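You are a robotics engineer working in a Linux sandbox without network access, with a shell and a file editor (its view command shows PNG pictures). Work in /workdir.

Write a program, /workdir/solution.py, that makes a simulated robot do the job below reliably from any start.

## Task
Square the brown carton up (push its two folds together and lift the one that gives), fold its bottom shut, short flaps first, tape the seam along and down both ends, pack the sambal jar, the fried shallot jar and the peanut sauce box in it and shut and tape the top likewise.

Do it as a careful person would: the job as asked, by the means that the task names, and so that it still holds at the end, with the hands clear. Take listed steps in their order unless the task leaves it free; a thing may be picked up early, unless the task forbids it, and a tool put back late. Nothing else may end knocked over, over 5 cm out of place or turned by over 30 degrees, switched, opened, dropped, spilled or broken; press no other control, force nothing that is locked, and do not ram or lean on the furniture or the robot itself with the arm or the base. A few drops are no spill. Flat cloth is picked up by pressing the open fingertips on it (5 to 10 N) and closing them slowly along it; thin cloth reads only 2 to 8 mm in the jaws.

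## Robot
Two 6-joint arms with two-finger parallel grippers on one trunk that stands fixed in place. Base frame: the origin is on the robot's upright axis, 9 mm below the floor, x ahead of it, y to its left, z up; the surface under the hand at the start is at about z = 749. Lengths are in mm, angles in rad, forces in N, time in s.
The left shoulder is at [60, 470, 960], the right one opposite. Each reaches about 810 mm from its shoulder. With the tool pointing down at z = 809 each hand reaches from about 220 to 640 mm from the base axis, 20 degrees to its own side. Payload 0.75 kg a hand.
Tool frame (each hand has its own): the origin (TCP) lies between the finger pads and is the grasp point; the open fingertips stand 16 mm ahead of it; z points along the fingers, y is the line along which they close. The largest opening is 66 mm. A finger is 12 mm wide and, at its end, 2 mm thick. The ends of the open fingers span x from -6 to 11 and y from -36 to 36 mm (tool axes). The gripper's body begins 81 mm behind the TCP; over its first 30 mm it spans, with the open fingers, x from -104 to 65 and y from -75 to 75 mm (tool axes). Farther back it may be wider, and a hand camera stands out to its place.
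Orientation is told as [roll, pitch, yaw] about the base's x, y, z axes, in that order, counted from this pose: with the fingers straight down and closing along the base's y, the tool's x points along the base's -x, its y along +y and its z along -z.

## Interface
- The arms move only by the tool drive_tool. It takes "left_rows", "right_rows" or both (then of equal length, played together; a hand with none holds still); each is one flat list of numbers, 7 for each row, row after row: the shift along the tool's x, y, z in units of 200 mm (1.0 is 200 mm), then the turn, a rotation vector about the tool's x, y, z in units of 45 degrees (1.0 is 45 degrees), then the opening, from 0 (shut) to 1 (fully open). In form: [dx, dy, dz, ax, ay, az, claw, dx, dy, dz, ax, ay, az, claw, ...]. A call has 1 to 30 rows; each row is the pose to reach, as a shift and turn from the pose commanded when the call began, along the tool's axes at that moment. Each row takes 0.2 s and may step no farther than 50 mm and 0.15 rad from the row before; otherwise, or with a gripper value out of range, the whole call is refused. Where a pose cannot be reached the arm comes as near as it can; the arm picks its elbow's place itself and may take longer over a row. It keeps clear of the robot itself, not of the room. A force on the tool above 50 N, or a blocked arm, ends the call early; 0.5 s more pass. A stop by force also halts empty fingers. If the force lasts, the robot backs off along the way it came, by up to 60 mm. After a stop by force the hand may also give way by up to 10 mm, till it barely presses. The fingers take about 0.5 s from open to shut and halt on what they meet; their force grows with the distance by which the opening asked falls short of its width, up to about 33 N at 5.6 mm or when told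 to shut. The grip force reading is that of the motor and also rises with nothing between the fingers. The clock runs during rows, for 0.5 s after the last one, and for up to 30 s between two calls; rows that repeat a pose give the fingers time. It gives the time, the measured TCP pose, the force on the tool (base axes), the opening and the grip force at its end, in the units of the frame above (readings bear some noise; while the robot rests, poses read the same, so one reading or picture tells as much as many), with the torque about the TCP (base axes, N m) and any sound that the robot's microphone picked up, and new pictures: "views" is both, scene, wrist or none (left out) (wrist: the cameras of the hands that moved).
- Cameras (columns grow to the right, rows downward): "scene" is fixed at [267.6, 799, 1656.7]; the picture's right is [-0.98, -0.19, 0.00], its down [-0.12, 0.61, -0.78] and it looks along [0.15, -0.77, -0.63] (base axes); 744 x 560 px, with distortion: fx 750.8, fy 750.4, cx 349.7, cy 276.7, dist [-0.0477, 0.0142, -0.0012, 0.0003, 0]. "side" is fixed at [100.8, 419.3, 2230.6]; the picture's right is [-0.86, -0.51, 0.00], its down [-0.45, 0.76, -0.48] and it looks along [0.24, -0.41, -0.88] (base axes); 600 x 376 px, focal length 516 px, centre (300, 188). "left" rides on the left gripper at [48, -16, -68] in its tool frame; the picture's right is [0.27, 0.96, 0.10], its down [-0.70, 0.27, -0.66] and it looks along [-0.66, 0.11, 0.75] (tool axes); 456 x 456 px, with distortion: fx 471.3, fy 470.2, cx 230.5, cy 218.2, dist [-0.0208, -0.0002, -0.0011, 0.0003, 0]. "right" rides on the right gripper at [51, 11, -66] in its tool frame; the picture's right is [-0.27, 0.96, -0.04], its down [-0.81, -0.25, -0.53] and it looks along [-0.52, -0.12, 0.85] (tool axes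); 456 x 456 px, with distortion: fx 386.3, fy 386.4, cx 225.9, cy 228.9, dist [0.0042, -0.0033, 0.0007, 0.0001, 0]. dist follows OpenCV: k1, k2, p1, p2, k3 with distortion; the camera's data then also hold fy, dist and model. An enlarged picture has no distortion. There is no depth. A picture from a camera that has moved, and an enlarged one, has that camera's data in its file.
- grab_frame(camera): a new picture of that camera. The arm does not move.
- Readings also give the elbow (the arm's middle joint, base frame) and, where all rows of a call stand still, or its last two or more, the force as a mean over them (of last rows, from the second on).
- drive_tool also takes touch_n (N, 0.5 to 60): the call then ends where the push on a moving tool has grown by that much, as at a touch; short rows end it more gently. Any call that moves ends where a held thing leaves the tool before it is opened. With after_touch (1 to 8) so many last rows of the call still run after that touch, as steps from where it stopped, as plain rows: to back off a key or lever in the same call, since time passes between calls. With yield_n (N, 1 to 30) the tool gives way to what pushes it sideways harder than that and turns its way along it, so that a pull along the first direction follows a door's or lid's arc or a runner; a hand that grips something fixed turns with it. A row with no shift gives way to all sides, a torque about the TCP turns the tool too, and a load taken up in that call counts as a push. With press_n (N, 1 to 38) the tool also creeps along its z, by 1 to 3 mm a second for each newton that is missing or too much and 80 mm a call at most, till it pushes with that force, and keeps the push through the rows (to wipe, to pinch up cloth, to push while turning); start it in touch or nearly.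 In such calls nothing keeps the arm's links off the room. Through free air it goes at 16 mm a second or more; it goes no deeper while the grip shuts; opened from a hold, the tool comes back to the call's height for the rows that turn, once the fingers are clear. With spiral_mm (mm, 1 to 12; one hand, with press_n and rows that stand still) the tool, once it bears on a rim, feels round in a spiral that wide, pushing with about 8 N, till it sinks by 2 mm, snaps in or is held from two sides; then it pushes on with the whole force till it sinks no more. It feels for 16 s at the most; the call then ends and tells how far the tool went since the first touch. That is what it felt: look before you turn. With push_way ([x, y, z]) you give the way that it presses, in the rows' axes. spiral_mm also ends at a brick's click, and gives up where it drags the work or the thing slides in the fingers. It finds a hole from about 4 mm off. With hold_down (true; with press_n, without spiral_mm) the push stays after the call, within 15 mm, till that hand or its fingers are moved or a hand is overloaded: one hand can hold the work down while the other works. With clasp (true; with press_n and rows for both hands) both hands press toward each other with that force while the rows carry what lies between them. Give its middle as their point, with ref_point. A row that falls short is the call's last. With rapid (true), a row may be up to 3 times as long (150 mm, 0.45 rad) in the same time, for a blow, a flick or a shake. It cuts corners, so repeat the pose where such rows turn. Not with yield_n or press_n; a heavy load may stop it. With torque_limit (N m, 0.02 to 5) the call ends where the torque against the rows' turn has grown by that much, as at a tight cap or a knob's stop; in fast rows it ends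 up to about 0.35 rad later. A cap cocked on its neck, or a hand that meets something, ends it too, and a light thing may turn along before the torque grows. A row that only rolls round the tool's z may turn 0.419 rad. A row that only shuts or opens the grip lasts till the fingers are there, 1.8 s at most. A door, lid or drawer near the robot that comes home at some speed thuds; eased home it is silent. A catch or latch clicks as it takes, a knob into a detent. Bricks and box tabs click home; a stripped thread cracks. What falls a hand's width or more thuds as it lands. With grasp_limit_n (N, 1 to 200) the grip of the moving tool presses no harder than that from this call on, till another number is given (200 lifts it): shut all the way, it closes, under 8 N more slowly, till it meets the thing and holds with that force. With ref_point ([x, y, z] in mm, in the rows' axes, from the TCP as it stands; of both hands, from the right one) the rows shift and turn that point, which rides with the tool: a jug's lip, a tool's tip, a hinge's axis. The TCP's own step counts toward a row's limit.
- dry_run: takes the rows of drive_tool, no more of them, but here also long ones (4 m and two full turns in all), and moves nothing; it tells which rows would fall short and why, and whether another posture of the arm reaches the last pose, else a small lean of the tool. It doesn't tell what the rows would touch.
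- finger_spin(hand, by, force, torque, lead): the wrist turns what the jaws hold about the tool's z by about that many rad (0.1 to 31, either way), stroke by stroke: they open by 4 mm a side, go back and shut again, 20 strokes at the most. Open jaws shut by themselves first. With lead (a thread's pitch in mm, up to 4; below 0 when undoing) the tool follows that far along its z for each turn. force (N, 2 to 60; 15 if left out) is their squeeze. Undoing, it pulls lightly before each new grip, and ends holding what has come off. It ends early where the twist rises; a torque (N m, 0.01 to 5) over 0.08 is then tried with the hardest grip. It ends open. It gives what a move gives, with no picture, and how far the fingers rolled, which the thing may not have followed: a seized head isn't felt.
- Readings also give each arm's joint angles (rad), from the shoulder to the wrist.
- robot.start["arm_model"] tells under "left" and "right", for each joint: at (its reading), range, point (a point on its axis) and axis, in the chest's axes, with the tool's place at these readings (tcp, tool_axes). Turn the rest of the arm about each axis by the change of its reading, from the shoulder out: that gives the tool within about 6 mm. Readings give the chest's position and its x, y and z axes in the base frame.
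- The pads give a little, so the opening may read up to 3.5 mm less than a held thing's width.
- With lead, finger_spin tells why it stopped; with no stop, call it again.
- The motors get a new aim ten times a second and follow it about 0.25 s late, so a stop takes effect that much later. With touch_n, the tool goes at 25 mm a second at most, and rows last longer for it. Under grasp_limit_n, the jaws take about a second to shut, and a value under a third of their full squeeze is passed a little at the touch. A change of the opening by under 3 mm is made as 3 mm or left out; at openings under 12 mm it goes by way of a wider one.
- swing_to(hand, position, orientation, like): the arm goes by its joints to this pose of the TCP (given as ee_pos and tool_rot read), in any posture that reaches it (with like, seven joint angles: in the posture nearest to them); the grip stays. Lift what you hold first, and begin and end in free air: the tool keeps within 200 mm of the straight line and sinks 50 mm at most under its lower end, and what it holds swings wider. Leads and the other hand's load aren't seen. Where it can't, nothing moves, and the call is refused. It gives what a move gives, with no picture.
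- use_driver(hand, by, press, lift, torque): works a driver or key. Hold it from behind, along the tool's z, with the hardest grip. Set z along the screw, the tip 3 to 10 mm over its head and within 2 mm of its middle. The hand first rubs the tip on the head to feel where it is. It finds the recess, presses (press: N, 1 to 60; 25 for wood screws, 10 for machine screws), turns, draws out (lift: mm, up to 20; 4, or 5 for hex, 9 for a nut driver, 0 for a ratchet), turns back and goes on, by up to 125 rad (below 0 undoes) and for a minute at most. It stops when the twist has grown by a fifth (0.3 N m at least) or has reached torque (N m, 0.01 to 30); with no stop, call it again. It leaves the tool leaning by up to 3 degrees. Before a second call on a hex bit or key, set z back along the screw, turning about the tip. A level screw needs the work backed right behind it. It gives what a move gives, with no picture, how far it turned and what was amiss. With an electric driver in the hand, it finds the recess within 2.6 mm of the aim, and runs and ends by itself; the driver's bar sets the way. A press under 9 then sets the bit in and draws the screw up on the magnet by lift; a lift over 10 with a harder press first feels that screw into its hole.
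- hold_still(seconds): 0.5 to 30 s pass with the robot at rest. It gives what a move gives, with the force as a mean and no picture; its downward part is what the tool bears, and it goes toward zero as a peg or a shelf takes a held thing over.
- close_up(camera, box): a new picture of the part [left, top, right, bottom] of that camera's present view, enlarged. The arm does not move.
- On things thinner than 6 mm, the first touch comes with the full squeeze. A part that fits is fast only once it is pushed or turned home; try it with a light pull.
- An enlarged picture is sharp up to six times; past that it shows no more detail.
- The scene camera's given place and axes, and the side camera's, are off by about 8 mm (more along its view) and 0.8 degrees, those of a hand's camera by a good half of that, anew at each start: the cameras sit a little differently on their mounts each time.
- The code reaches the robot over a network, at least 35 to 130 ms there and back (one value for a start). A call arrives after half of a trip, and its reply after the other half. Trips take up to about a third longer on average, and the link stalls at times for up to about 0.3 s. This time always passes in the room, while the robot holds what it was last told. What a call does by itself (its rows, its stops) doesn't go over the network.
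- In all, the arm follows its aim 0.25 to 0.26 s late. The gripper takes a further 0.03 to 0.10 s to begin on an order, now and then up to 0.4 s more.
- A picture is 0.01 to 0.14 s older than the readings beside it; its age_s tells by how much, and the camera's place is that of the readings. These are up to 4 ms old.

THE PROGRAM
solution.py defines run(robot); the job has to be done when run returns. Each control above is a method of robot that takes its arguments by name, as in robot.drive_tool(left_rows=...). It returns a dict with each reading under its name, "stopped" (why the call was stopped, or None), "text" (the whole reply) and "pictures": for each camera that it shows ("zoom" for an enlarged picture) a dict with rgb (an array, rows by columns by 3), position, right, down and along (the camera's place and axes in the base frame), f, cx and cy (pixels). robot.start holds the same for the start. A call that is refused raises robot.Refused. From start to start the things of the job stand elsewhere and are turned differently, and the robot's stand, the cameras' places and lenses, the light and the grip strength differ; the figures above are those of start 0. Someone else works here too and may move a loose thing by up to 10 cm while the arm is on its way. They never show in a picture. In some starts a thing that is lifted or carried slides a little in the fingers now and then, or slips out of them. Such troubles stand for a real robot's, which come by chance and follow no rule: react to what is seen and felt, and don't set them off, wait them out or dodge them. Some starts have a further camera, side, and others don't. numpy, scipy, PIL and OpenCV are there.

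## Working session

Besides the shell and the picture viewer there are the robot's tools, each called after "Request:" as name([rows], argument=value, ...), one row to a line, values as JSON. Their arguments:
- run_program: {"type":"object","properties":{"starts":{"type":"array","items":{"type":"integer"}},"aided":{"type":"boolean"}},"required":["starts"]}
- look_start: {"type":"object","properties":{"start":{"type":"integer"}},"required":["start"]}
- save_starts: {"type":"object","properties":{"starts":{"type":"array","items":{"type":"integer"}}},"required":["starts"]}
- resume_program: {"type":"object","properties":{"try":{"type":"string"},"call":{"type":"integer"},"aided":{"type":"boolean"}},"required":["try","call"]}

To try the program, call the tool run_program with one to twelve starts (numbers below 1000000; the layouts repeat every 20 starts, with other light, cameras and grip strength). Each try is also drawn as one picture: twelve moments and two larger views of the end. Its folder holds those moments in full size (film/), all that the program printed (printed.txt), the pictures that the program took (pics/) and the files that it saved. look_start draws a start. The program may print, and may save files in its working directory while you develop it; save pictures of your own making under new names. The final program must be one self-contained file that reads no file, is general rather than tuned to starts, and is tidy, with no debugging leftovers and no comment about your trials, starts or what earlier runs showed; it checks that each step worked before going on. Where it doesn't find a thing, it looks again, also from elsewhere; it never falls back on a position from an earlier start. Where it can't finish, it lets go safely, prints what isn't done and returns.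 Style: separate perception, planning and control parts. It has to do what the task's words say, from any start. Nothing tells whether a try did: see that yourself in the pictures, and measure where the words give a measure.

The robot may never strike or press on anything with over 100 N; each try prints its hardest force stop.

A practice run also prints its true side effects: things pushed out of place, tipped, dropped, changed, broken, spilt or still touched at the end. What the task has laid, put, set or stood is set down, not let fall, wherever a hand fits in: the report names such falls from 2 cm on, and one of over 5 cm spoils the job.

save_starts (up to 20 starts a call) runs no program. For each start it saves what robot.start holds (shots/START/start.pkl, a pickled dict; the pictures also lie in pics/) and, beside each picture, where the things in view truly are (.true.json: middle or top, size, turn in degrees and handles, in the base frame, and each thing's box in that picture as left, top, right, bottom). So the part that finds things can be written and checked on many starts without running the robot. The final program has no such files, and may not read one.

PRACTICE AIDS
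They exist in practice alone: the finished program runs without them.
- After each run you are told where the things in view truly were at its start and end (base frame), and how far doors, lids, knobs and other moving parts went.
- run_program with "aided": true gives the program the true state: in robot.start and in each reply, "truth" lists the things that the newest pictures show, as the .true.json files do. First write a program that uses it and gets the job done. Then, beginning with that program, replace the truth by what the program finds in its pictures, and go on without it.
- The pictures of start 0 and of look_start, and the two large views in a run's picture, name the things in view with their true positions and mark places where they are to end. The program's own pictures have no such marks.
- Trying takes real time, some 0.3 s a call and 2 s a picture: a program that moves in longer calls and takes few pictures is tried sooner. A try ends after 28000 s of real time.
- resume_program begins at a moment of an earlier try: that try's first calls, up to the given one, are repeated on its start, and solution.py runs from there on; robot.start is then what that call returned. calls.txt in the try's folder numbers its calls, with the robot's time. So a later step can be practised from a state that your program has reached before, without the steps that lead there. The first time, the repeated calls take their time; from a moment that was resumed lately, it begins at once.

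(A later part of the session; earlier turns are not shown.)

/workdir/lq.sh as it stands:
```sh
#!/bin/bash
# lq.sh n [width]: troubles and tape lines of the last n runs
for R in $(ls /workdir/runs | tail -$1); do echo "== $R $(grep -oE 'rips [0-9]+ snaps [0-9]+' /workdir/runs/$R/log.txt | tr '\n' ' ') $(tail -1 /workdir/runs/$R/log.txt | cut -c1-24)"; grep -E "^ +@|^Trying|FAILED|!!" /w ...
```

```bash
cd /workdir; ./lq.sh 12 230; for R in $(ls runs | tail -12); do grep -h calibrated runs/$R/log.txt | tr '\n' ' '; done
```

```text
== 075_start100  58-164 set the goods asi
  @131 [('find_goods', 2214), ('find_jars', 2228), ('_search', 2156)] C(470,-225,822) y-113 t90 s88 f(0,0,0,0)
Trying to set the goods aside: the sambal jar or the fried shallot jar is not to be seen
58-164 set the goods aside FAILED Trouble('the sambal jar or the fried shallot jar is not to be seen') [('review', 2266), ('find_goods', 2214), ('find_jars', 2228), ('_search', 2156), ('require', 38)] C(470,-225,822) y-113 t90 s88
== 075_start101  57-177 set the goods asi
  @142 [('find_goods', 2214), ('find_jars', 2228), ('_search', 2156)] C(431,-157,804) y-104 t90 s88 f(0,0,0,0)
Trying to set the goods aside: the sambal jar or the fried shallot jar is not to be seen
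57-177 set the goods aside FAILED Trouble('the sambal jar or the fried shallot jar is not to be seen') [('review', 2266), ('find_goods', 2214), ('find_jars', 2228), ('_search', 2156), ('require', 38)] C(431,-157,804) y-104 t90 s88
== 075_start102  241-391 tape its bottom 
  @370 [('find_carton', 2262)] C(468,38,1076) y-177 t80 s0 f(90,90,90,90)
Trying to tape its bottom: the carton is not to be seen
241-391 tape its bottom FAILED Trouble('the carton is not to be seen') [('review', 2265), ('find_carton', 2262)] C(468,39,1076) y-177 t80 s0 f(90,90,90,90)
== 075_start103  60-162 set the goods asi
  @74 [('bring_nearer', 2811), ('pull_box', 2355), ('begin', 2324)] C(388,18,820) y-61 t90 s88 f(0,0,0,0)
Trying to set the goods aside: the left hand cannot reach its work
  @97 [('bring_nearer', 2811), ('pull_box', 2355), ('begin', 2324)] C(388,18,820) y-61 t90 s88 f(0,0,0,0)
Trying to set the goods aside: the left hand cannot reach its work
  @119 [('bring_nearer', 2811), ('pull_box', 2355), ('begin', 2324)] C(388,18,820) y-61 t90 s88 f(0,0,0,0)
Trying to set the goods aside: the left hand cannot reach its work
  @141 [('bring_nearer', 2811), ('pull_box', 2355), ('begin', 2324)] C(388,18,820) y-61 t90 s88 f(0,0,0,0)
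Trying to set the goods aside: the left hand cannot reach its work
60-162 set the goods aside FAILED Trouble('4 tries to set the goods aside failed') [('require', 38)] C(388,18,820) y-61 t90 s88 f(0,0,0,0)
== 075_start105  193-230 stand it bottom 
  @203 [('clasp_carton', 2484), ('check_carton', 2289), ('_confirm', 2276)] C(432,-42,806) y-91 t90 s-2 f(0,0,0,0)
Trying to stand it bottom up: the carton is not where it was
193-230 stand it bottom up FAILED Trouble('the peanut sauce box is not to be seen') [('review', 2266), ('find_goods', 2211), ('find_box', 2233), ('_search', 2156), ('require', 38)] C(432,-42,806) y-91 t90 s-2 f(0,0,0,0)
== 075_start106 rips 15 snaps 1 rips 16 snaps 2  855-857 stand_clear 5s  
  @316 [('tape_seam', 2644), ('run_tape', 2718), ('lay', 2695)] C(409,-64,850) y-65 t0 s-0 f(90,90,90,90)
Trying to tape its bottom: a way of the right hand is out of its reach
  @451 [('clasp_carton', 2482), ('begin', 2324), ('require', 38)] C(414,-77,850) y-55 t0 s0 f(90,90,90,90)
Trying to stand it upright: the left hand cannot reach its work
  !! 784 ['heard: rip, snap, rip']
== 075_start108 rips 16 snaps 1  643-936 tape its top FAI
  !! 124 ['stopped in row 6 (left hand): the held thing left the tool; the commanded pose is now the measured one']
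  @124 [('carry', 2379), ('move', 549), ('play', 533)] C(393,-310,822) y-87 t90 s88 f(0,0,0,0)
Trying to set the goods aside: stopped in row 6 (left hand): the held thing left the tool; the commanded pose is now the measured one
  @470 [('open_near_flap', 2589), ('move', 549), ('lines', 541)] C(414,4,798) y-88 t0 s0 f(0,0,0,-62)
Trying to open its top: a way of the left hand is out of its reach
  !! 699 ['heard: rip, snap, rip']
  @726 [('tape_seam', 2644), ('run_tape', 2720), ('lay', 2704)] C(406,-54,798) y-64 t0 s0 f(90,90,90,90)
Trying to tape its top: the tape does not take
  !! 760 ['heard: rip, snap, rip']
  @788 [('tape_seam', 2644), ('run_tape', 2720), ('lay', 2704)] C(410,-58,798) y-64 t0 s0 f(90,90,90,90)
Trying to tape its top: the tape does not take
  !! 825 ['heard: rip, snap, rip']
  @853 [('tape_seam', 2644), ('run_tape', 2720), ('lay', 2704)] C(413,-63,798) y-65 t0 s0 f(90,90,90,90)
Trying to tape its top: the tape does not take
  !! 895 ['heard: rip, snap, rip']
  @922 [('tape_seam', 2644), ('run_tape', 2720), ('lay', 2704)] C(418,-68,798) y-65 t0 s0 f(90,90,90,90)
Trying to tape its top: the tape does not take
643-936 tape its top FAILED Trouble('4 tries to tape its top failed') [('require', 38)] C(419,-70,798) y-65 t0 s0 f(90,90,90,90)
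== 075_start110 rips 16 snaps 1 rips 16 snaps 1  671-673 stand_clear 7s  
== 075_start112 rips 16 snaps 1 rips 17 snaps 1  818-820 stand_clear 4s  
  @437 [('carry', 2373), ('check_good', 2280), ('_confirm', 2276)] C(419,-3,788) y-89 t0 s0 f(0,0,0,-60)
Trying to pack the jars and the box: the sambal jar is not where it was
  @478 [('carry', 2369), ('require', 38)] C(419,-3,788) y-89 t0 s0 f(0,0,0,-60)
Trying to pack the jars and the box: the fried shallot jar cannot be set down where it should
  !! 667 ['stopped in row 17 (right hand): the held thing left the tool; the commanded pose is now the measured one']
  @667 [('tape_seam', 2652), ('travel', 1694), ('traverse', 507)] C(413,-61,788) y-64 t0 s0 f(89,86,89,86)
Trying to tape its top: stopped in row 17 (right hand): the held thing left the tool; the commanded pose is now the measured one
== 075_start113 rips 17 snaps 1 rips 17 snaps 1  741-743 stand_clear 3s  
  !! 99 ['stopped in row 4 (left hand): the held thing left the tool; the commanded pose is now the measured one']
  @99 [('carry', 2379), ('move', 549), ('play', 533)] C(448,-125,820) y-114 t90 s88 f(0,0,0,0)
Trying to set the goods aside: stopped in row 4 (left hand): the held thing left the tool; the commanded pose is now the measured one
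  !! 365 ['heard: rip, rip']
  !! 414 ['the left wrist leant on something, up to 8 N']
  !! 656 ['heard: rip, rip']
== 075_start114 rips 16 snaps 1 rips 17 snaps 1  799-801 stand_clear 3s  
  @66 [('carry', 2373), ('check_good', 2280), ('_confirm', 2276)] C(390,-155,817) y3 t90 s88 f(0,0,0,0)
Trying to set the goods aside: the sambal jar is not where it was
== 075_start117 rips 16 snaps 1 rips 17 snaps 1  757-759 stand_clear 6s  
  @314 [('tape_seam', 2644), ('run_tape', 2709), ('check_carton', 2289)] C(417,-55,857) y-63 t0 s0 f(87,51,87,51)
Trying to tape its bottom: the carton is not where it was
  @455 [('open_near_flap', 2579), ('check_carton', 2289), ('_confirm', 2276)] C(423,21,788) y-88 t0 s0 f(0,1,0,0)
Trying to open its top: the carton is not where it was
calibrated 16 16 (7,-2,-1) calibrated 16 16 (1,-2,0) calibrated 18 18 (4,1,0) calibrated 18 18 (0,5,1) calibrated 16 16 (-3,0,0) calibrated 18 18 (3,2,-1) calibrated 18 18 (1,-4,0) calibrated 18 18 (0,1,0) calibrated 18 18 (0,1,1) calibrated 18 18 (-5,0,-1) calibrated 18 18 (0,3,-1) calibrated 16 16 (-7,-3,1) 
```

```bash
cd /workdir && cat src/i_skills.py
```

```text
# ======================================================================================
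# Control: the skills
# ======================================================================================

class Skills:
    """What the hands do to the things. Each skill begins and ends with empty hands in free air."""

    def __init__(self, rig, eyes):
        self.rig, self.eyes, self.scene = rig, eyes, eyes.scene

    def space(self, hand, *but, opening=OPENING):
        """What a hand has to keep clear of while it works on some things."""
        other = OTHER[hand]
        return Space(self.rig, hand, self.scene.boxes(*but), self.rig.arms[other].joints(REST[other]), opening)

    def begin(self, hand, reach, opening=None, speed=220.):
        """Bring a hand to the first pose of a reach."""
        require(reach.rating > 0, f"the {hand} hand cannot reach its work", OutOfReach)
        if opening is not None:
            self.rig.open(hand, opening)
        travel(self.rig, hand, reach.posture, self.scene.boxes(), speed)

    def begin_at_carton(self, hand, poses, opening):
        self.begin(hand, best_reach(self.space(hand, "carton", *self.scene.packed, opening=opening), [poses]), opening)

    def back_off(self):
        """After a mishap, stop pushing, let go and draw the hands back from whatever they are near."""
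        rig, scene = self.rig, self.scene
        if scene.in_hand == "gun":
            scene.gun = Gun(planar(*rig.tips("right")[:2], scene.table, heading(scene.gun.pose[:, 0])))
        scene.in_hand = None
        with contextlib.suppress(Trouble):
            rig.relax(*HANDS)
        for hand in HANDS:
            with contextlib.suppress(Trouble):
                if rig.drives[hand].held is not None or 1 < rig.opening(hand) < 30:
                    rig.release(hand, max(44, min(rig.opening(hand) + 14, OPENING)))
                if Space(rig, hand, self.scene.boxes()).clearance(rig.drives[hand].goal) < 20:
                    rig.move_by(hand, 30 * UP - 60 * rig.goal(hand)[:3, 2], 60)
                rig.restart(hand)

    # ---- The goods

    def pull_box(self):
        """Draw the box, which neither hand can grasp where it is, nearer."""
        rig, scene = self.rig, self.scene
        hand, reach, there = plan_pull(scene, {h: self.space(h, BOX) for h in HANDS}, scene.goods[BOX])
        self.eyes.rest(OTHER[hand])
        self.begin(hand, reach, OPENING)
        rig.settle(hand)
        self.eyes.check_good(BOX, hand)
        rig.move({hand: reach.poses[1]}, 40, opening=24)
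        rig.press({hand: -7 * UP})
        rig.move({hand: reach.poses[2]}, 50)
        rig.relax(hand)
        scene.goods[BOX] = there
        rig.move_by(hand, 60 * UP)

    def carry(self, plan):
        """Take a good by one reach and set it down by another; where that fails, set it back."""
        rig, scene, name = self.rig, self.scene, plan.there.name
        hand, pick, put = plan.hand, plan.pick, plan.put
        require(put.rating > 0, f"the {name} cannot be set down where it should", OutOfReach)
        planned = scene.goods[name].pose
        self.begin(hand, pick, OPENING)
        rig.move({hand: pick.poses[1]}, settle=True)
        good = self.eyes.check_good(name, hand)
        above, _, hover, grasp = (good.pose @ inv(planned) @ pose for pose in pick.poses)
        rig.move({hand: way_round(hover, grasp)}, 50)
        width = rig.grip(hand, 20 if good.round else 15)
        rig.take(hand, good.spheres(), .2, good.box().pose[:3, 3], good.pose[:3, 3])
        require(.6 * good.size[1] < width < good.size[1] + 10, f"the fingers missed the {name}")
        rig.move({hand: above})
        require(rig.holds(hand), f"the {name} slipped from the fingers")
        lifted, scene.in_hand = rig.drives[hand].goal, name
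        try:
            self.begin(hand, put, speed=160)
            self.set_down(hand, put.poses, replace(good, pose=plan.there.pose))
        finally:
            if rig.holds(hand):
                rig.move({hand: shift(max(0, put.poses[0][2, 3] - rig.goal(hand)[2, 3]) * UP) @ rig.goal(hand)})
                travel(rig, hand, lifted, scene.boxes(), 160)
                self.set_down(hand, [above, hover, grasp], good)

    def set_down(self, hand, poses, good):
        """Lower a held good through some poses till it is felt to be borne, let go and go back."""
        rig = self.rig
        rig.settle(hand)
        for pose in [*poses[1:-1], shift(14 * UP) @ poses[-1]]:
            rig.move({hand: pose}, 90)
            require(rig.holds(hand), f"the {good.name} slipped from the fingers")
            require(rig.lag(hand)[2] < 9, f"the {good.name} meets something on its way down")
        hanging = rig.lag(hand)[2]
        for depth in (4, 9, 14):
            if rig.lag(hand)[2] < hanging + 3:
                rig.move({hand: shift(-depth * UP) @ poses[-1]}, 30)
        require(rig.lag(hand)[2] >= hanging + 3, f"nothing bears the {good.name}")
        rig.release(hand, min(rig.opening(hand) + 14, OPENING))
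        self.scene.goods[good.name], self.scene.in_hand = good, None
        rig.move({hand: poses[-2::-1]}, 120)

    # ---- The flat carton

    def drag_carton(self, goal):
        """Slide the flat carton under the fingertips till its base is at a pose."""
        rig, way = self.rig, plan_drag(self.scene, goal)
        holds = [tips_at(vec(0, 0, 10 + 6 * np.sin(tilt)), aim(lean(Y, tilt), y=side * X))
                 for tilt in rad([0, 14]) for side in (-1, 1)]
        reach = best_reach(self.space("right", "carton"),
                           [[shift(40 * UP) @ way[0] @ hold, *[pose @ hold for pose in way]] for hold in holds], 8)
        self.begin("right", reach, OPENING)
        rig.settle("right")
        self.eyes.check_carton("right")
        rig.move({"right": reach.poses[1]}, 40)
        rig.press({"right": -8 * UP})
        rig.move({"right": reach.poses[2:]}, 70)
        self.scene.carton = Carton.lying(goal, self.scene.carton.skew)
        rig.relax("right")
        rig.move_by("right", 70 * UP)

    def square_carton(self):
        """Push the folds together, lift the right one and lay the tube over till its creases keep it square."""
        rig, base = self.rig, self.scene.carton.base(self.scene.table)
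        length = base[:3, 0]

        def low(place, height):
            return scoop_pose(base, place, height, lean(-X, rad(45)))

        def swung(angle, toward, rise=2.6):
            return scoop_pose(base, hinge + 140 * np.cos(rad(angle)), rise + 140 * np.sin(rad(angle)), toward)

        stop = [stop_pose(base, rad(tilt)) for tilt in (24, 32, 42, 50, 50)]
        self.begin_at_carton("left", [shift(40 * UP) @ stop[0]], OPENING)
        self.begin_at_carton("right", [low(262, 40)], OPENING)
        rig.settle(*HANDS)
        self.eyes.check_carton(*HANDS)
        rig.move({"left": stop[0], "right": low(262, 1.4)}, 40)
        rig.press({"left": -10 * UP, "right": -5 * UP})
        base = shift(np.clip(rig.lag("right")[2], -4, 4) * UP) @ base
        rig.move({"right": low(262, 16)}, 40, push={"right": 0 * UP})
        rig.move({"right": low(252, 7.5)}, 40, settle=True)
        rig.move({"right": low(234, 7.5)}, 30)
        hinge = 94 + rig.lag("right") @ length
        for angle, force in ((3, 10), (6, 14), (12, 13), (20, 9), (32, 5)):
            rig.move({"right": swung(angle, lean(-X, rad(45)))}, 40, push={"right": -force * length})
        for (angle, force, tilt), pose in zip(((50, 3, 35), (70, 2, 22), (85, 2, 12), (98, 2, 5)), stop[1:]):
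            rig.move({"left": pose, "right": swung(angle, lean(-X, rad(tilt)))}, 50,
                     push={"left": -4 * UP, "right": -force * length})
        rig.move({"right": swung(98, -UP)}, 50, push={"right": -2 * length - 10 * UP})
        rig.relax("left")
        rig.move_by("left", 150 * UP - 130 * length)
        over = [swung(angle, lean(Y, rad(15)), 6) for angle in np.linspace(100, 133, 6)]
        rig.move({"right": over[1:]}, 50, push={"right": -length - 4 * UP})
        rig.wait(12)
        rig.move({"right": over[::-1]}, 50, push={"right": -2 * UP})
        rig.move({"right": swung(96, lean(Y, rad(15)), 26)}, 50, push={"right": 0 * UP})
        rig.move_by("right", 50 * UP)
        self.scene.carton = Carton.lying(self.scene.carton.base(self.scene.table), 0.)

    # ---- The squared carton

    def clasp_carton(self, goal, rolls, lift, hold, force=8.):
        """Take the carton by its short walls between both hands and set it down at a pose, or as near as there is room."""
        rig, carton = self.rig, self.scene.carton
        start = carton.pose @ shift(Carton.HALF[1] * np.sin(carton.skew) * X)
        spaces = {h: self.space(h, "carton", *self.scene.packed, opening=60) for h in HANDS}
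        goal, plan = plan_clasp(spaces, start, [shift(-short * Y) @ goal for short in (0, 15, 35, 60)], rolls, lift, *hold)

        def part(index):
            return {h: plan[h].poses[index] for h in HANDS}

        def squeeze(pose):
            return {h: -force * END[h] * pose[:3, 0] for h in HANDS}

        for hand in HANDS:
            self.begin(hand, plan[hand], 60)
        rig.settle(*HANDS)
        self.eyes.check_carton(*HANDS)
        rig.move(part(1), 40)
        rig.press(squeeze(start))
        rig.move(part(2), 60)
        rig.move(part(slice(3, -3)), 80, push=squeeze(goal))
        rig.move(part(-3), 50)
        self.scene.carton = replace(carton, pose=goal, skew=0.)
        rig.relax(*HANDS)
        rig.move(part(slice(-2, None)), 60)

    def shift_carton(self, goal):
        """Slide the full carton to a pose, or carry the empty one there; the open tube is held a little past square meanwhile."""
        carton = self.scene.carton
        if self.scene.packed:
            self.clasp_carton(goal, [0], 0, (Y, 20 * UP), 11)
        elif carton.shut(LOWER):
            self.clasp_carton(goal, [0], 15, (Y, 20 * UP))
        else:
            self.clasp_carton(goal, [0], 15, (Y if carton.folded() else along(rad(96)), 5 * UP))

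    def fold_flaps(self):
        """Fold the upper short flaps in and the long ones over them, and hold those down till their creases set.

        Short flaps that are let go spring up and block the long ones. So each hand holds one
        down with a finger while its other finger brings the far long flap over it.
        """
        rig, carton = self.rig, self.scene.carton
        length = carton.pose[:3, 0]

        def straddle(hand, keys):
            return [straddle_pose(carton, hand, place, rad(roll), opening) for place, roll, opening in keys]

        def both(keys, inward, down):
            rig.move({h: straddle(h, keys) for h in HANDS}, 40, opening=keys[-1][2],
                     push={h: -END[h] * inward * length - down * UP for h in HANDS})

        def short(*arc):
            return [(on_short_flap(rad(angle), lever), 12, OPENING) for angle, lever in arc]

        def withdraw(hand):
            rig.move({hand: straddle(hand, [(held, 78, 60)])}, 40, opening=60, push={hand: -5 * UP})
            rig.move({hand: straddle(hand, [((84, 8), 78, 60)])}, 30, push={hand: 0 * UP})
            rig.move({hand: straddle(hand, [((135, 22), 78, 60), ((150, 90), 60, 60)])}, 80)

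        def lay_flat(hand, side):
            angles, reach = plan_laying(Space(rig, hand, self.scene.boxes("carton", *self.scene.packed), opening=0), carton, side)
            self.begin(hand, reach, 0)
            rig.settle(hand)
            rig.move({hand: reach.poses[1:3]}, 60)
            for pose, angle in zip(reach.poses[3:], angles[1:]):
                force = -4 * carton.flap(side, angle)[:3, 0]
                rig.move({hand: pose, OTHER[hand]: rig.goal(OTHER[hand])}, 60,
                         push={hand: force, OTHER[hand]: -15 * UP - level(force)})
            rig.press({hand: -11 * UP, OTHER[hand]: -11 * UP})
            require(abs(rig.lag(hand)[2]) < 9 and norm(rig.lag(hand)) < 25, "a long flap does not go down")
            carton.flaps[UPPER, side] = np.pi / 2
            return reach.poses[-3:]

        held, first = (74, -4), [((135, 40), 12, OPENING)]
        for hand in HANDS:
            self.begin_at_carton(hand, straddle(hand, first + [(held, 12, OPENING), (held, 78, 42)]), OPENING)
        rig.settle(*HANDS)
        self.eyes.check_carton(*HANDS)
        both(short((0, 45)), 0, 0)
        both(short((20, 45)), 3.5, 1)
        both(short((35, 43), (50, 40)), 3, 3.5)
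        both(short((65, 36), (80, 30), (100, 26)), -1, 9)
        require(all(abs(rig.lag(h)[2]) < 8 for h in HANDS), "a short flap does not go down")
        both([(held, 43, OPENING)], 0, 10)
        both([(held, 66, 56)], 0, 11)
        both([(held, 78, 42)], 0, 11)
        carton.flaps[UPPER, :NEAR] = rad([90, 52, 90])
        rig.press({"right": -15 * UP})
        withdraw("left")
        easing = {"left": lay_flat("left", NEAR)}
        withdraw("right")
        carton.flaps[UPPER, FAR] = rad(30)
        easing["right"] = lay_flat("right", FAR)
        rig.wait(12)
        rig.move(easing, 40, push={h: 0 * UP for h in HANDS})
        rig.move({h: shift(50 * UP + 40 * END[h] * length) @ rig.goal(h) for h in HANDS})
        carton.flaps[UPPER] = rad([88, 52, 88, 52])

    def open_near_flap(self):
        """Bend the near long flap outward to let a hand in, holding the carton by the far one."""
        rig, carton = self.rig, self.scene.carton
        pinch = flap_poses(carton, FAR, [carton.flaps[UPPER, FAR]], (0, 15, 26), aim(lean(X, rad(20)), y=Y))[0]
        first, R = carton.flaps[UPPER, NEAR], aim(lean(-X, rad(35)), y=-Y)
        angles = np.linspace(first, rad(-100), 7)
        outside = shift(-OPENING / 2 * carton.pose[:3, 1])
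        inside, *arc = (outside @ pose for pose in flap_poses(carton, NEAR, [first], (-20, 5, 55), R)
                        + flap_poses(carton, NEAR, angles, (-3, 5, 55), R))
        self.begin_at_carton("left", [shift(75 * UP) @ pinch, pinch], 50)
        self.begin_at_carton("right", [shift(45 * UP) @ inside, *arc], OPENING)
        rig.settle(*HANDS)
        self.eyes.check_carton(*HANDS)
        rig.move({"left": pinch, "right": inside}, 70)
        rig.grip("left")
        rig.move({"left": pinch, "right": arc[0]}, 50, push={"left": -6 * UP})
        for pose, angle in zip(arc[1:], angles[1:]):
            force = 3.5 * carton.flap(NEAR, angle)[:3, 0]
            rig.move({"left": pinch, "right": pose}, 50, push={"left": -6 * UP - level(force), "right": force})
        rig.wait(10)
        rig.move({"left": [pinch] * 4, "right": arc[-2:-6:-1]}, 50, push={"left": -3 * UP, "right": 0 * UP})
        rig.release("left", 50)
        rig.move({h: shift(80 * UP) @ rig.goal(h) for h in HANDS})
        carton.flaps[UPPER, NEAR] = rad(-58)

    # ---- The tape gun

    def grip_gun(self, reach, mass):
        """Shut the right hand on the gun's handle, by a reach that was planned for the gun as last seen."""
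        rig, scene = self.rig, self.scene
        self.begin("right", reach, 44)
        rig.settle("right")
        gun = self.eyes.check_gun()
        if scene.gun_home is None:
            scene.gun_home = gun.pose
        rig.move({"right": [shift(z * UP) @ gun.pose @ Gun.GRASP for z in (50, 0)]}, 50)
        width = rig.grip("right")
        rig.take("right", gun.spheres(), mass, *apply(gun.pose, [Gun.BALANCE, Gun.ROLLER]))
        require(15 < width < 28, "the fingers missed the gun's handle")
        scene.in_hand = "gun"

    def leave_gun(self, pose):
        self.rig.release("right", 44)
        self.scene.gun, self.scene.in_hand = Gun(pose), None
        self.rig.move_by("right", 80 * UP)

    def slide_gun(self, goal):
        """Slide the gun over the table to a pose."""
        way = [blend(self.scene.gun.pose, goal, t) @ Gun.GRASP for t in np.linspace(0, 1, 5)]
        self.grip_gun(best_reach(self.space("right", "gun", opening=44), [[shift(70 * UP) @ way[0], *way]]), 0)
        self.rig.move({"right": way[1:]}, 80)
        self.leave_gun(goal)

    def roll_gun(self):
        """Tip the fallen gun a quarter turn toward lying as it should."""
        rig, scene = self.rig, self.scene
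        reach = plan_gun_roll(self.space("right", "gun", opening=44), scene.gun, scene.table)
        self.begin("right", reach, OPENING)
        rig.settle("right")
        rig.move({"right": reach.poses[1]}, 50)
        require(15 < rig.grip("right") < 38, "the fingers missed the gun's handle")
        rig.move({"right": reach.poses[2:-1]}, 60)
        rig.release("right", 58)
        rig.move({"right": reach.poses[-1]}, 40)

    def tape_seam(self):
        """Pick the gun up till it hangs from the right hand, tape the upper seam and lay the gun down again.

        The left hand holds the carton till the gun is away, or tape that is not cut would drag it along.
        """
        rig, scene = self.rig, self.scene
        lift = plan_gun_lift(self.space("right", "gun", opening=44), scene.gun, scene.table)
        self.grip_gun(lift, Gun.MASS)
        rig.move({"right": lift.poses[2:]}, 90)
        require(rig.holds("right"), "the gun slipped from the fingers")
        hanging = rig.drives["right"].goal
        try:
            whole = self.run_tape()
        except Trouble:
            with contextlib.suppress(Trouble):
                rig.relax("right")
                rig.move_by("right", 70 * UP, 60)
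            raise
        finally:
            if rig.holds("right"):
                travel(rig, "right", hanging, scene.boxes(), 150)
                rig.move({"right": lift.poses[:0:-1]}, 80)
                self.leave_gun(lift.poses[1] @ inv(Gun.GRASP))
        rig.relax("left")
        rig.move_by("left", 70 * UP)
        return whole

    def run_tape(self):
        """With the gun in hand, tape up the right end, along the seam and down the left end, and cut the tape.

        Tells whether one whole strip was heard to come off the roll.
        """
        rig, scene, carton = self.rig, self.scene, self.scene.carton
        length, grasp = carton.pose[:3, 0], Gun.GRASP
        wall, top = Carton.OUTER[[0, 2]] + Gun.ROLLER_RADIUS

        def poses(*keys):
            hold = grasp @ spin(2, -rig.twist("right"))
            return [taping_pose(carton, place, height, rad(pitch)) @ hold for place, height, pitch in keys]

        def roller():
            gun = rig.tool("right") @ spin(2, rig.twist("right")) @ inv(grasp)
            return apply(inv(carton.pose) @ gun, Gun.ROLLER)[[0, 2]]

        def let_up(key):
            """Take the roller off the carton, as far as the gun springs back in the fingers."""
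            for _ in range(6):
                twist = rig.twist("right")
                rig.move({"right": poses(key)}, 40, push={"right": 0 * UP})
                if abs(rig.twist("right") - twist) < rad(1):
                    break

        def hop(*keys):
            """The roller would catch in the notch at a corner, so it goes round through the air."""
            let_up(keys[0])
            rig.move({"right": poses(*keys[1:])}, 70, settle=True)

        def lay(first, last, toward, force):
            """Roll from key to key; more slowly and harder where no tape is heard to come off the roll."""
            first, way = vec(*first), np.subtract(last, first)
            span, gone, misses, rips = norm(way[:2]), 0, 0, rig.sounds.count("rip")
            rig.move({"right": poses(first)}, 30)
            while misses < 9:
                rig.move({"right": poses(first + way * gone / span)}, 30, push={"right": force * toward})
                reached = max(gone, (roller() - first[:2]) @ way[:2] / span)
                if rig.sounds.count("rip") == rips:
                    gone, misses, force = gone + 1, misses + 1, force + .6
                elif reached > span - 7:
                    return
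                else:
                    gone, misses, rips = min(reached + 20, span), 0, rig.sounds.count("rip")
            let_up(first + way * gone / span - 12 * vec(toward @ length, toward[2], 0))
            raise Trouble("the tape does not take")

        rig.sounds = ""
        self.begin_at_carton("left", [astride_pose(carton, 55), astride_pose(carton, 0)], OPENING)
        rig.settle("left")
        self.eyes.check_carton("left")
        rig.move({"left": astride_pose(carton, 0)}, 40, push={"left": -14 * UP})
        carton.flaps[UPPER] = np.pi / 2
        way = poses((wall + 15, top + 5, -8), (wall + 15, 0, -8), (0, top, -8), (-wall, top, -57), (-wall, 3, -57))
        self.begin("right", best_reach(self.space("right", "carton", *scene.packed, opening=22), [way]), speed=150)
        rig.settle("right")
        require(abs(rig.twist("right")) < rad(4), "the gun hangs askew in the fingers")
        grasp = self.eyes.check_hold()
        rig.move({"right": poses((wall + 15, 7, -8))}, 70, settle=True)
        lay((wall, 7, -8), (wall, 40, -8), -length, 4.5)
        hop((wall + 12, 42, -8), (wall + 6, top, -8), (wall - 5, top + 12, -4), (92, top + 11, -4))
        lay((92, top, -4), (10, top, -7), -UP, 7)
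        rig.move({"left": astride_pose(carton, 12)}, 30, push={"left": 0 * UP})
        rig.move_by("left", 60 * UP - 40 * length)
        self.begin_at_carton("left", [steadying_pose(carton, 33), steadying_pose(carton, 0)], 0)
        rig.settle("left")
        rig.move({"left": steadying_pose(carton, 0)}, 40)
        rig.press({"left": -15 * UP})
        lay((-10, top, -7), (-96, top, -10), -UP, 7)
        hop((-94, top + 13, -10), (-105, top + 15, -55), (-wall - 10, top + 6, -57), (-wall - 10, 41, -57))
        lay((-wall, 41, -57), (-wall, 21, -57), length, 4)
        whole = "snap" not in rig.sounds
        rig.move({"right": poses((-wall, 8, -57))}, 30)
        height = roller()[1]
        for step, pitch in enumerate((-48, -41, -34, -27, -20)):
            rig.move({"right": poses((-wall, height - step, pitch))}, 30, push={"right": 4 * length})
            if rig.sounds.endswith("snap"):
                break
        let_up((-wall - 16, height, -30))
        rig.move({"right": poses((-wall - 36, 130, -25))})
        return whole
```

```bash
cd /workdir && cat src/h_plan.py
```

```text
# ======================================================================================
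# Planning: where things go
# ======================================================================================

# Places (x, y, heading) for the carton at which both arms reach all that a step needs.
SQUARING, FOLDING, TAPING = (420, -45, rad(-85)), (420, 15, rad(-88)), (412, -60, rad(-64))
NUDGES = (-12, -8, rad(-2)), (-18, 0, rad(3)), (8, 10, rad(-3))      # from those, for when something is in a hand's way
GUN_AT_EASE, GUN_ROLLING = (430, -590, rad(20)), (470, -480, rad(-5))
SLOTS = {BOX: 0, JARS[0]: 1, JARS[1]: -1}    # along the carton, in the order of packing
REST = {hand: frame(TOOL_DOWN, (300, -640 * END[hand], 1060)) for hand in HANDS}


def station(place, z):
    return planar(*place[:2], z, place[2])


def work_zone(table):
    """Boxes round what the carton and the hands sweep low over the table."""
    spans = [(SQUARING, (-245, -125, 0), (250, 125, 200)), (SQUARING, (0, -35, 0), (385, 35, 200)),
             (FOLDING, (-165, -140, 0), (165, 125, 200)), (FOLDING, (-232, -78, 55), (232, 78, 200)),
             (FOLDING, (-220, -35, 0), (220, 35, 200)), (FOLDING, (-365, -32, 62), (365, 32, 200)),
             (TAPING, (-125, -90, 0), (125, 90, 200)), (TAPING, (-295, -30, 0), (285, 30, 200))]
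    return [Box.spanning(low, high, station(place, table)) for place, low, high in spans]


def room_round(box, boxes):
    """How far a box is from some others."""
    grid = np.meshgrid(*[np.linspace(-h, h, int(h / 12) + 2) for h in box.half])
    points = apply(box.pose, np.stack(grid, -1).reshape(-1, 3))
    return min(other.distance(points).min() for other in boxes)


def berth(good):
    """Spheres that cover a good and the open fingers beside it; at a jar, those may turn to wherever there is room."""
    fingers = [(0, 0 if good.round else side * 47, good.size[2]) for side in (-1, 1)]
    return np.r_[good.spheres(), np.c_[apply(good.pose, fingers), [20, 20]]]


def out_of_zone(good, zone):
    """How far a good stands aside from those boxes of the work zone that reach down to it."""
    return min((box.distance(vec(x, y, box.pose[2, 3])) - radius + 5 for x, y, _, radius in good.spheres() for box in zone
                if box.pose[2, 3] - box.half[2] < good.pose[2, 3] + good.size[2] + 8), default=np.inf)


def spots(scene, good, zone, places):
    """Poses on the bare table for a good, each with the room that it has there."""
    boxes = scene.boxes("table", good.name)
    for (x, y), yaw in itertools.product(places, (0,) if good.round else (0, np.pi / 2)):
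        there = replace(good, pose=planar(x, y, scene.table, heading(scene.corner[:, 0]) + yaw))
        centres, radii = np.hsplit(berth(there), [3])
        to_edge = inside(scene.corner, centres[:2]).min() - good.size[1] / 2
        if to_edge > 0:
            to_things = min((box.distance(centres) - radii[:, 0]).min() for box in boxes)
            yield min(to_edge + 5, to_things + 5, out_of_zone(there, zone)), there


def plan_parking(scene, arm, *anyway):
    """The goods that have to be moved (some named ones anyway), at places out of the work zone from where an arm can pack them."""
    zone, options = work_zone(scene.table), []

    def in_reach(place, slack=0):
        return 270 - slack < norm(place[:2] - arm.shoulder[:2]) < (590 if SLOTS[good.name] > 0 else 548) + slack

    for good in scene.loose_goods():
        places = filter(in_reach, itertools.product(range(280, 660, 12), range(120, 480, 12)))
        found = [(min(room, 30) - norm(there.pose[:3, 3] - good.pose[:3, 3]) / 200, there)
                 for room, there in spots(scene, good, zone, places)]
        if in_reach(good.pose[:, 3], 12) and not good.fallen() and good.name not in anyway:
            found.append((min(out_of_zone(good, zone) + 10, 40), good))
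        found.sort(key=lambda option: -option[0])
        options.append(found[:100] + found[100:400:5])
    require(all(options), "there is no room to set the goods aside")
    rooms = list(np.ix_(*[[room for room, _ in found] for found in options]))
    spheres = [np.array([berth(there) for _, there in found]) for found in options]
    for i, j in itertools.combinations(range(len(options)), 2):
        a, b = spheres[i][:, None, :, None], spheres[j][None, :, None]
        between = (norm(a[..., :2] - b[..., :2]) - a[..., 3] - b[..., 3]).min((2, 3))
        rooms.append(np.minimum(between + 3, 32).reshape(np.broadcast_shapes(rooms[i].shape, rooms[j].shape)))
    moves = sum(np.ix_(*[[float(there is not scene.goods[there.name]) for _, there in found] for found in options]))
    worth = -5 * np.log(sum(np.exp(-room / 5) for room in rooms)) - 4 * moves
    places = [found[k][1] for found, k in zip(options, np.unravel_index(worth.argmax(), worth.shape))]
    return sorted((there for there in places if there is not scene.goods[there.name]),
                  key=lambda there: (not there.round, norm(scene.goods[there.name].pose[:3, 3] - arm.shoulder)))


def plan_gun_aside(scene):
    """The nearest pose toward the right arm's side at which the gun is out of the work zone."""
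    poses = [blend(scene.gun.pose, station(GUN_AT_EASE, scene.table), t) for t in (0, .4, .6, .8, 1)]
    zone = work_zone(scene.table)
    return max(poses, key=lambda pose: min(15, *(room_round(box, zone) for box in Gun(pose).boxes())))


def plan_drag(scene, goal):
    """Poses of the flat carton's middle as its base goes to a pose, turning it where there is room.

    It turns with the fingertips only while it slides, so a short way is drawn out into loops.
    """
    start, middle, boxes = scene.carton.base(scene.table), shift(BLANK.OFFSET * X), scene.boxes("table", "carton")
    distance, angle = gap(start @ middle, goal @ middle)
    loops = max(0, int(np.ceil((400 * angle - distance) / 110)))

    def way(lateness):
        return [frame(blend(start, goal, t ** lateness)[:3, :3],
                      blend(start @ middle, goal @ middle, t)[:3, 3] + 18 * (along(np.pi * (2 * loops * t + .5)) - Y))
                for t in np.linspace(0, 1, 9 + 8 * loops)]

    def room(poses):
        return sum(min(20, room_round(Box(pose, vec(*BLANK.HALF, 10)), boxes)) for pose in poses)

    return max(map(way, (1, 3, .5)), key=room)


# ======================================================================================
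# Planning: how the hands take hold and move
# ======================================================================================

@dataclass
class Reach:
    """Tool poses for one hand, how well its arm goes through them, and its posture at the first."""
    rating: float
    posture: np.ndarray
    poses: list


def best_reach(space, ways, room=20.):
    return max((Reach(*space.rate(poses, room), poses) for poses in ways), key=lambda reach: reach.rating)


def grip_on(good, tilt, roll=0.):
    """Tool pose in a good's frame, leaning toward its x and rolled across that: round its top, or round a fallen jar's middle."""
    depth = good.size[2] / 2 if good.fallen() else (14 if good.round else 19) * (1 - tilt / 6)
    return tips_at(vec(5 * np.sin(tilt), 0, good.size[2] - depth), expm(roll * X) @ aim(lean(X, tilt), y=Y))


def plan_grasp(space, good, grip, look=True):
    """The way down to a good: from high above it, perhaps by a pose to look from, by just above it, to round it."""
    outward = heading(good.pose[:3, 3] - space.arm.shoulder) - heading(good.pose[:, 0])
    if good.fallen():
        yaws = rad([0, 20, -20])
    elif good.round:
        yaws = outward + rad([0, 30, -30, 60, -60, 90, -90, 135, -135])
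    else:
        yaws = sorted((0, np.pi), key=lambda yaw: abs(wrap(yaw - outward)))
    ways = [[shift(z * UP) @ good.pose @ spin(2, yaw) @ grip for z in (110, 42 + 40 * abs(grip[2, 1]), 0)] for yaw in yaws]
    return best_reach(space, [[above, *[hover @ shift(20 * X)] * look, hover, grasp] for above, hover, grasp in ways], 15)


def way_round(hover, grasp):
    """The last of the way down to a good. A rolled hand brings its lower finger to the good's side before the upper one passes."""
    upper = grasp[2, 1] * level(grasp[:3, 1])
    return [shift(-22 * upper) @ hover, *[shift(z * UP + far * upper) @ grasp for z, far in ((12, -22), (10, 14), (0, 14))]]


@dataclass
class Carry:
    """The ways of a hand down to a good and to a new place for it, and the good as it is to stand there."""
    hand: str
    pick: Reach
    put: Reach
    there: Good

    @property
    def rating(self):
        return min(self.pick.rating, self.put.rating)


def plan_carry(space, good, there):
    """How a hand carries a good to a new place, leaning no more than it has to."""
    tilts, rolls = (55, 66, 90, 110, 125) if good.fallen() else (0, 20, 40, 55), (0,) if good.round else (0, 22, -22)
    plans = []
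    for tilt, roll in itertools.product(rad(tilts), rad(rolls)):
        grip = grip_on(good, tilt, roll)
        plan = Carry(space.arm.hand, plan_grasp(space, good, grip), plan_grasp(space, there, grip, look=False), there)
        plans.append((min(plan.rating, .25 if roll else 1) / (1 + tilt), plan))
    return max(plans, key=lambda plan: plan[0])[1]


def plan_handover(scene, spaces, good):
    """How a hand carries a good to between both arms, or None. A fallen jar that neither can stand up is turned on the way."""
    found = sorted(spots(scene, good, [], itertools.product(range(330, 540, 24), range(-60, 300, 24))),
                   key=lambda spot: norm(spot[1].pose[:2, 3] - (400, 20)) / 10 - min(spot[0], 40))
    places = [there for room, there in found[:6] if room > 5]
    options = [("right", there) for there in places] + [("left", there) for there in places[:2]]
    if good.fallen():
        options += [(hand, moved(there, 0, 0, yaw).toppled())
                    for there in places[:2] for yaw in rad([135, 90, 180, 45, 225]) for hand in HANDS]
    plans = (plan_carry(spaces[hand], good, there) for hand, there in options)
    return next((plan for plan in plans if plan.rating > .12), None)


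def plan_pull(scene, spaces, good):
    """A hand, its reach and the outcome for drawing a far box nearer under the fingertips; lengthwise, so that it does not tip."""
    plans, top = [], apply(good.pose, good.size[2] * UP)
    for step in (along(angle) for angle in rad(np.arange(105, 256, 15))):
        places = [replace(good, pose=shift(distance * step) @ good.pose) for distance in (35, 70, 110)]
        room = min(room_round(place.box(), scene.boxes("table", good.name)) for place in places)
        for (hand, space), tilt in itertools.product(spaces.items(), rad([35, 48, 60])):
            R = aim(lean(top - space.arm.shoulder, tilt), x=-UP)
            touch = tips_at(top - 6 * R[:, 0], R)
            reach = best_reach(space, [[shift(50 * UP) @ touch, touch, shift(110 * step) @ touch]], 15)
            worth = min(reach.rating, .4, room / 30) * (abs(step @ good.pose[:3, 0]) - step[0])
            plans.append((worth, hand, reach, places[-1]))
    return max(plans, key=lambda plan: plan[0])[1:]


def plan_packing(space, carton, good):
    """How the left hand carries a good into the carton.

    The box stands across the middle and a jar at each end; to reach the right end, the hand
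    leans. Its wide parts stay over the side whose flap is bent open.
    """
    slot, inner = SLOTS[good.name], Carton.HALF[0] - Carton.BOARD / 2
    place = (slot * (inner - max(good.size[0] / 2, 28) - 5), -18) if slot else (0, -12)
    floor = 2 * Carton.BOARD - Carton.OUTER[2]
    there = replace(good, pose=carton.pose @ planar(*place, floor, heading(slot * X if slot else -Y)))
    plans = []
    for tilt in rad([15, 22, 30] if slot > 0 else [0]):
        grip, inward = grip_on(there, tilt), -(slot or 1) * carton.pose[:3, 0]
        way = [shift(z * UP + d * inward) @ there.pose @ grip for z, d in ((188, 22 if slot else 55), (90, 22), (55, 0), (0, 0))]
        plans.append(Carry("left", plan_grasp(space, good, grip), best_reach(space, [way], 4), there))
    return max(plans, key=lambda plan: plan.rating)


def stop_pose(base, tilt, height=0.):
    """The left hand with its fingertips' edges at the flat carton's left fold."""
    R = aim(lean(X, tilt), x=-X)
    return base @ tips_at(vec(-114, 0, height) - 6 * R[:, 0], R)


def scoop_pose(base, place, height, toward):
    """The right hand, pointing in a direction, with its outer fingertip at a place along the flat carton."""
    R = aim(toward, x=-Y)
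    return base @ tips_at(vec(place, 0, height) + OPENING / 2 * R[:, 1], R)


def turning_path(start, goal, roll, lift):
    """Poses of the carton from one to another, lifted and rolled about its length by an angle on the way."""
    top = max(start[2, 3], goal[2, 3]) + lift
    raised = [shift((top - pose[2, 3]) * UP) @ pose for pose in (start, goal @ spin(0, -roll))]
    shares = np.linspace(0, 1, 3 + int(abs(roll) / .3))
    return [start, *[blend(*raised, t) @ spin(0, t * roll) for t in shares], goal]


def clasp_poses(hand, path, line, offset):
    """Tool poses that bring the open fingertips to a short wall of the carton, keep them there along its path, and leave.

    The fingertips lie along a line, at an offset from the wall's middle (both in the carton's
    frame). The hand rocks about that line, so that at either end it comes from a little above,
    or else from its own arm's side. From farther above it would slip.
    """
    inward = -END[hand] * unit(X - line[0] * line)

    def rock(pose):
        toward = heading(pose[:3, :3] @ inward)
        aside = np.clip(wrap(END[hand] * rad(75) - toward), -.2, .2)
        wish = pose[:3, :3].T @ lean(along(toward + aside), rad(81))
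        return np.arctan2(np.cross(inward, wish) @ line, inward @ wish)

    rocks = np.linspace(rock(path[0]), rock(path[-1]), len(path) - 2)
    poses = [pose @ tips_at(offset + END[hand] * (Carton.OUTER[0] + 6 * abs(np.sin(r))) * X, expm(r * line) @ aim(inward, y=line))
             for pose, r in zip(path, [rocks[0], *rocks, rocks[-1]])]
    come, leave = (END[hand] * pose[:3, 0] for pose in (path[0], path[-1]))
    return [shift(22 * come + 10 * UP) @ poses[0], *poses, shift(12 * leave) @ poses[-1], shift(35 * leave + 50 * UP) @ poses[-1]]


def plan_clasp(spaces, start, goals, rolls, lift, line, offset):
    """The first of some goals to which the carton can well be carried between both hands, and each hand's reach for that."""
    plans = []
    for goal, roll in itertools.product(goals, rolls):
        path = turning_path(start, goal, roll, lift)
        reaches = {h: best_reach(spaces[h], [clasp_poses(h, path, way, offset) for way in (line, -line)], 8) for h in HANDS}
        plans.append((min(reach.rating for reach in reaches.values()), goal, reaches))
        if roll == rolls[-1] and max(plan[0] for plan in plans) > .15:
            break
    return max(plans, key=lambda plan: plan[0])[1:]


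def straddle_pose(carton, hand, place, roll, opening):
    """A hand with its lower fingertip over a short flap and its upper finger outside the far long flap.

    place is that fingertip's distance from the carton's middle and its height over the long flaps' hinges.
    While the flaps stand, the two hands push a little out of line, against the tube's bent to fall flat.
    """
    end, pitch = END[hand], rad(32)
    across = np.cos(roll) * Y + np.sin(roll) * vec(-end * np.sin(pitch), 0, np.cos(pitch))
    lower = vec(end * place[0], 28 + end * np.clip(place[1] / 8, 0, 3), Carton.HINGE[1] + place[1])
    return carton.pose @ tips_at(lower + across * (opening / 2 + 1), aim(lean(-end * X, np.pi / 2 - pitch), y=end * across))


def on_short_flap(angle, lever):
    """The place of a fingertip on a short flap's outer face."""
    return 100 - lever * np.sin(angle) + 5 * np.cos(angle), -3.8 + lever * np.cos(angle) + 5 * np.sin(angle)


def flap_poses(carton, side, angles, point, R):
    """Tool poses (axes R in the carton's frame) with the fingertips at a point of a flap's frame as it turns."""
    return [tips_at(apply(carton.flap(side, angle), point), carton.pose[:3, :3] @ R) for angle in angles]


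def plan_laying(space, carton, side):
    """A long flap's angles as a shut hand lays it flat, and that hand's reach: two poses to come near, those, and three to ease off.

    Both hands work near the right end, or the one's push would turn the carton about the other.
    """
    first, offset = carton.flaps[UPPER, side], 50 if side == NEAR else -50
    angles = np.linspace(first, np.pi / 2, int((np.pi / 2 - first) / .3) + 2)
    leans = [(45, 42), (35, 42), (40, 35), (35, 28)] if side == NEAR else [(190, 42), (200, 50), (190, 58)]
    ways = []
    for (toward, tilt), x in itertools.product(rad(leans), (-UP, UP)):
        R = aim(lean(along(toward), tilt), x=x)
        near = flap_poses(carton, side, [first], (26 + 20 * max(0, -np.sin(first)), offset, 58), R)[0]
        ways.append([near @ shift(-45 * UP), near, *flap_poses(carton, side, angles, (6, offset, 53), R),
                     *flap_poses(carton, side, rad([75, 60, 45]), (8, offset, 53), R)])
    return angles, best_reach(space, ways, 10)


def astride_pose(carton, height):
    """The left hand with one fingertip on each long flap."""
    return carton.pose @ tips_at(vec(-55, 0, 53.6 + height), aim(lean(X, rad(30)), x=-X))


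def steadying_pose(carton, height):
    """The shut left hand on the carton's far edge, beside the gun's way. It lies almost flat, or its tip would pierce the board."""
    R = aim(lean(along(rad(-48)), rad(65)), x=-UP)
    return carton.pose @ tips_at(vec(-62, 56 + height / 2, 53.6 + height), R) @ spin(2, rad(270))


def taping_pose(carton, place, height, pitch):
    """Tool pose that hangs the gun over the seam, with its roller's axis at a place along the carton and a height."""
    R = np.c_[-UP, X, -Y] @ spin(2, -pitch)[:3, :3]
    return carton.pose @ frame(R, vec(place, 0, height) - R @ Gun.ROLLER)


def gun_lift(gun, table, ease):
    """Poses of the gun from lying to hanging from its handle.

    Lifted flat it would tip in the fingers, so it is first slid toward where the arm is at
    ease, and stood up on its roll's rim.
    """
    spot = blend(gun.pose, station(GUN_AT_EASE, table), ease)

    def rolled(angle, height):
        return shift(height * UP) @ spot @ about(Gun.ROLL + Gun.ROLL_RADIUS * Y, -rad(angle) * X)

    return [gun.pose, *map(rolled, (0, 20, 45, 70, 85), (0, -3, -3, -1, 60)),
            rolled(90, 170) @ about(Gun.GRASP[:3, 3], rad(60) * UP)]


def plan_gun_roll(space, gun, table):
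    """The way down to a fallen gun's handle and on with it, rolling it on its edge till it tips a quarter turn toward its plate."""
    edge, turns = {1: ((64, 6), (58, 45)), 2: ((64, 54), (82, 76)), 3: ((-62, 3), (-55, -42))}[gun.quarters]
    edge, downs = vec(Gun.ROLL[0], *edge), (-gun.pose[2, :3], -spin(0, gun.quarters * np.pi / 2)[:3, 2])
    here, ways = planar(*apply(gun.pose, edge)[:2], table, heading(gun.pose[:, 0])), []
    for ease, turn, down, x in itertools.product((0, .5, 1), rad(turns), downs, (-X, X)):
        pivot, grasp = blend(here, station(GUN_ROLLING, table), ease), tips_at(vec(-62, -18, 29) + 8 * down, aim(down, x=x))
        poses = [gun.pose @ grasp, pivot @ inv(here) @ gun.pose @ grasp]
        poses += [pivot @ spin(0, t * turn - gun.quarters * np.pi / 2) @ shift(-edge) @ grasp for t in (.3, .65, 1)]
        ways.append([poses[0] @ shift(-60 * UP), *poses, shift(10 * UP) @ poses[-1] @ shift(-55 * UP)])
    return best_reach(space, ways, 6)


def plan_gun_lift(space, gun, table):
    """The way down to the gun and on with it until it hangs."""
    reaches = []
    for ease in (0, .35, .7, 1):
        poses = [pose @ Gun.GRASP for pose in gun_lift(gun, table, ease)]
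        reaches.append(best_reach(space, [[shift(70 * UP) @ poses[0], *poses]], 15))
    return max(reaches, key=lambda reach: min(reach.rating, .6))
```

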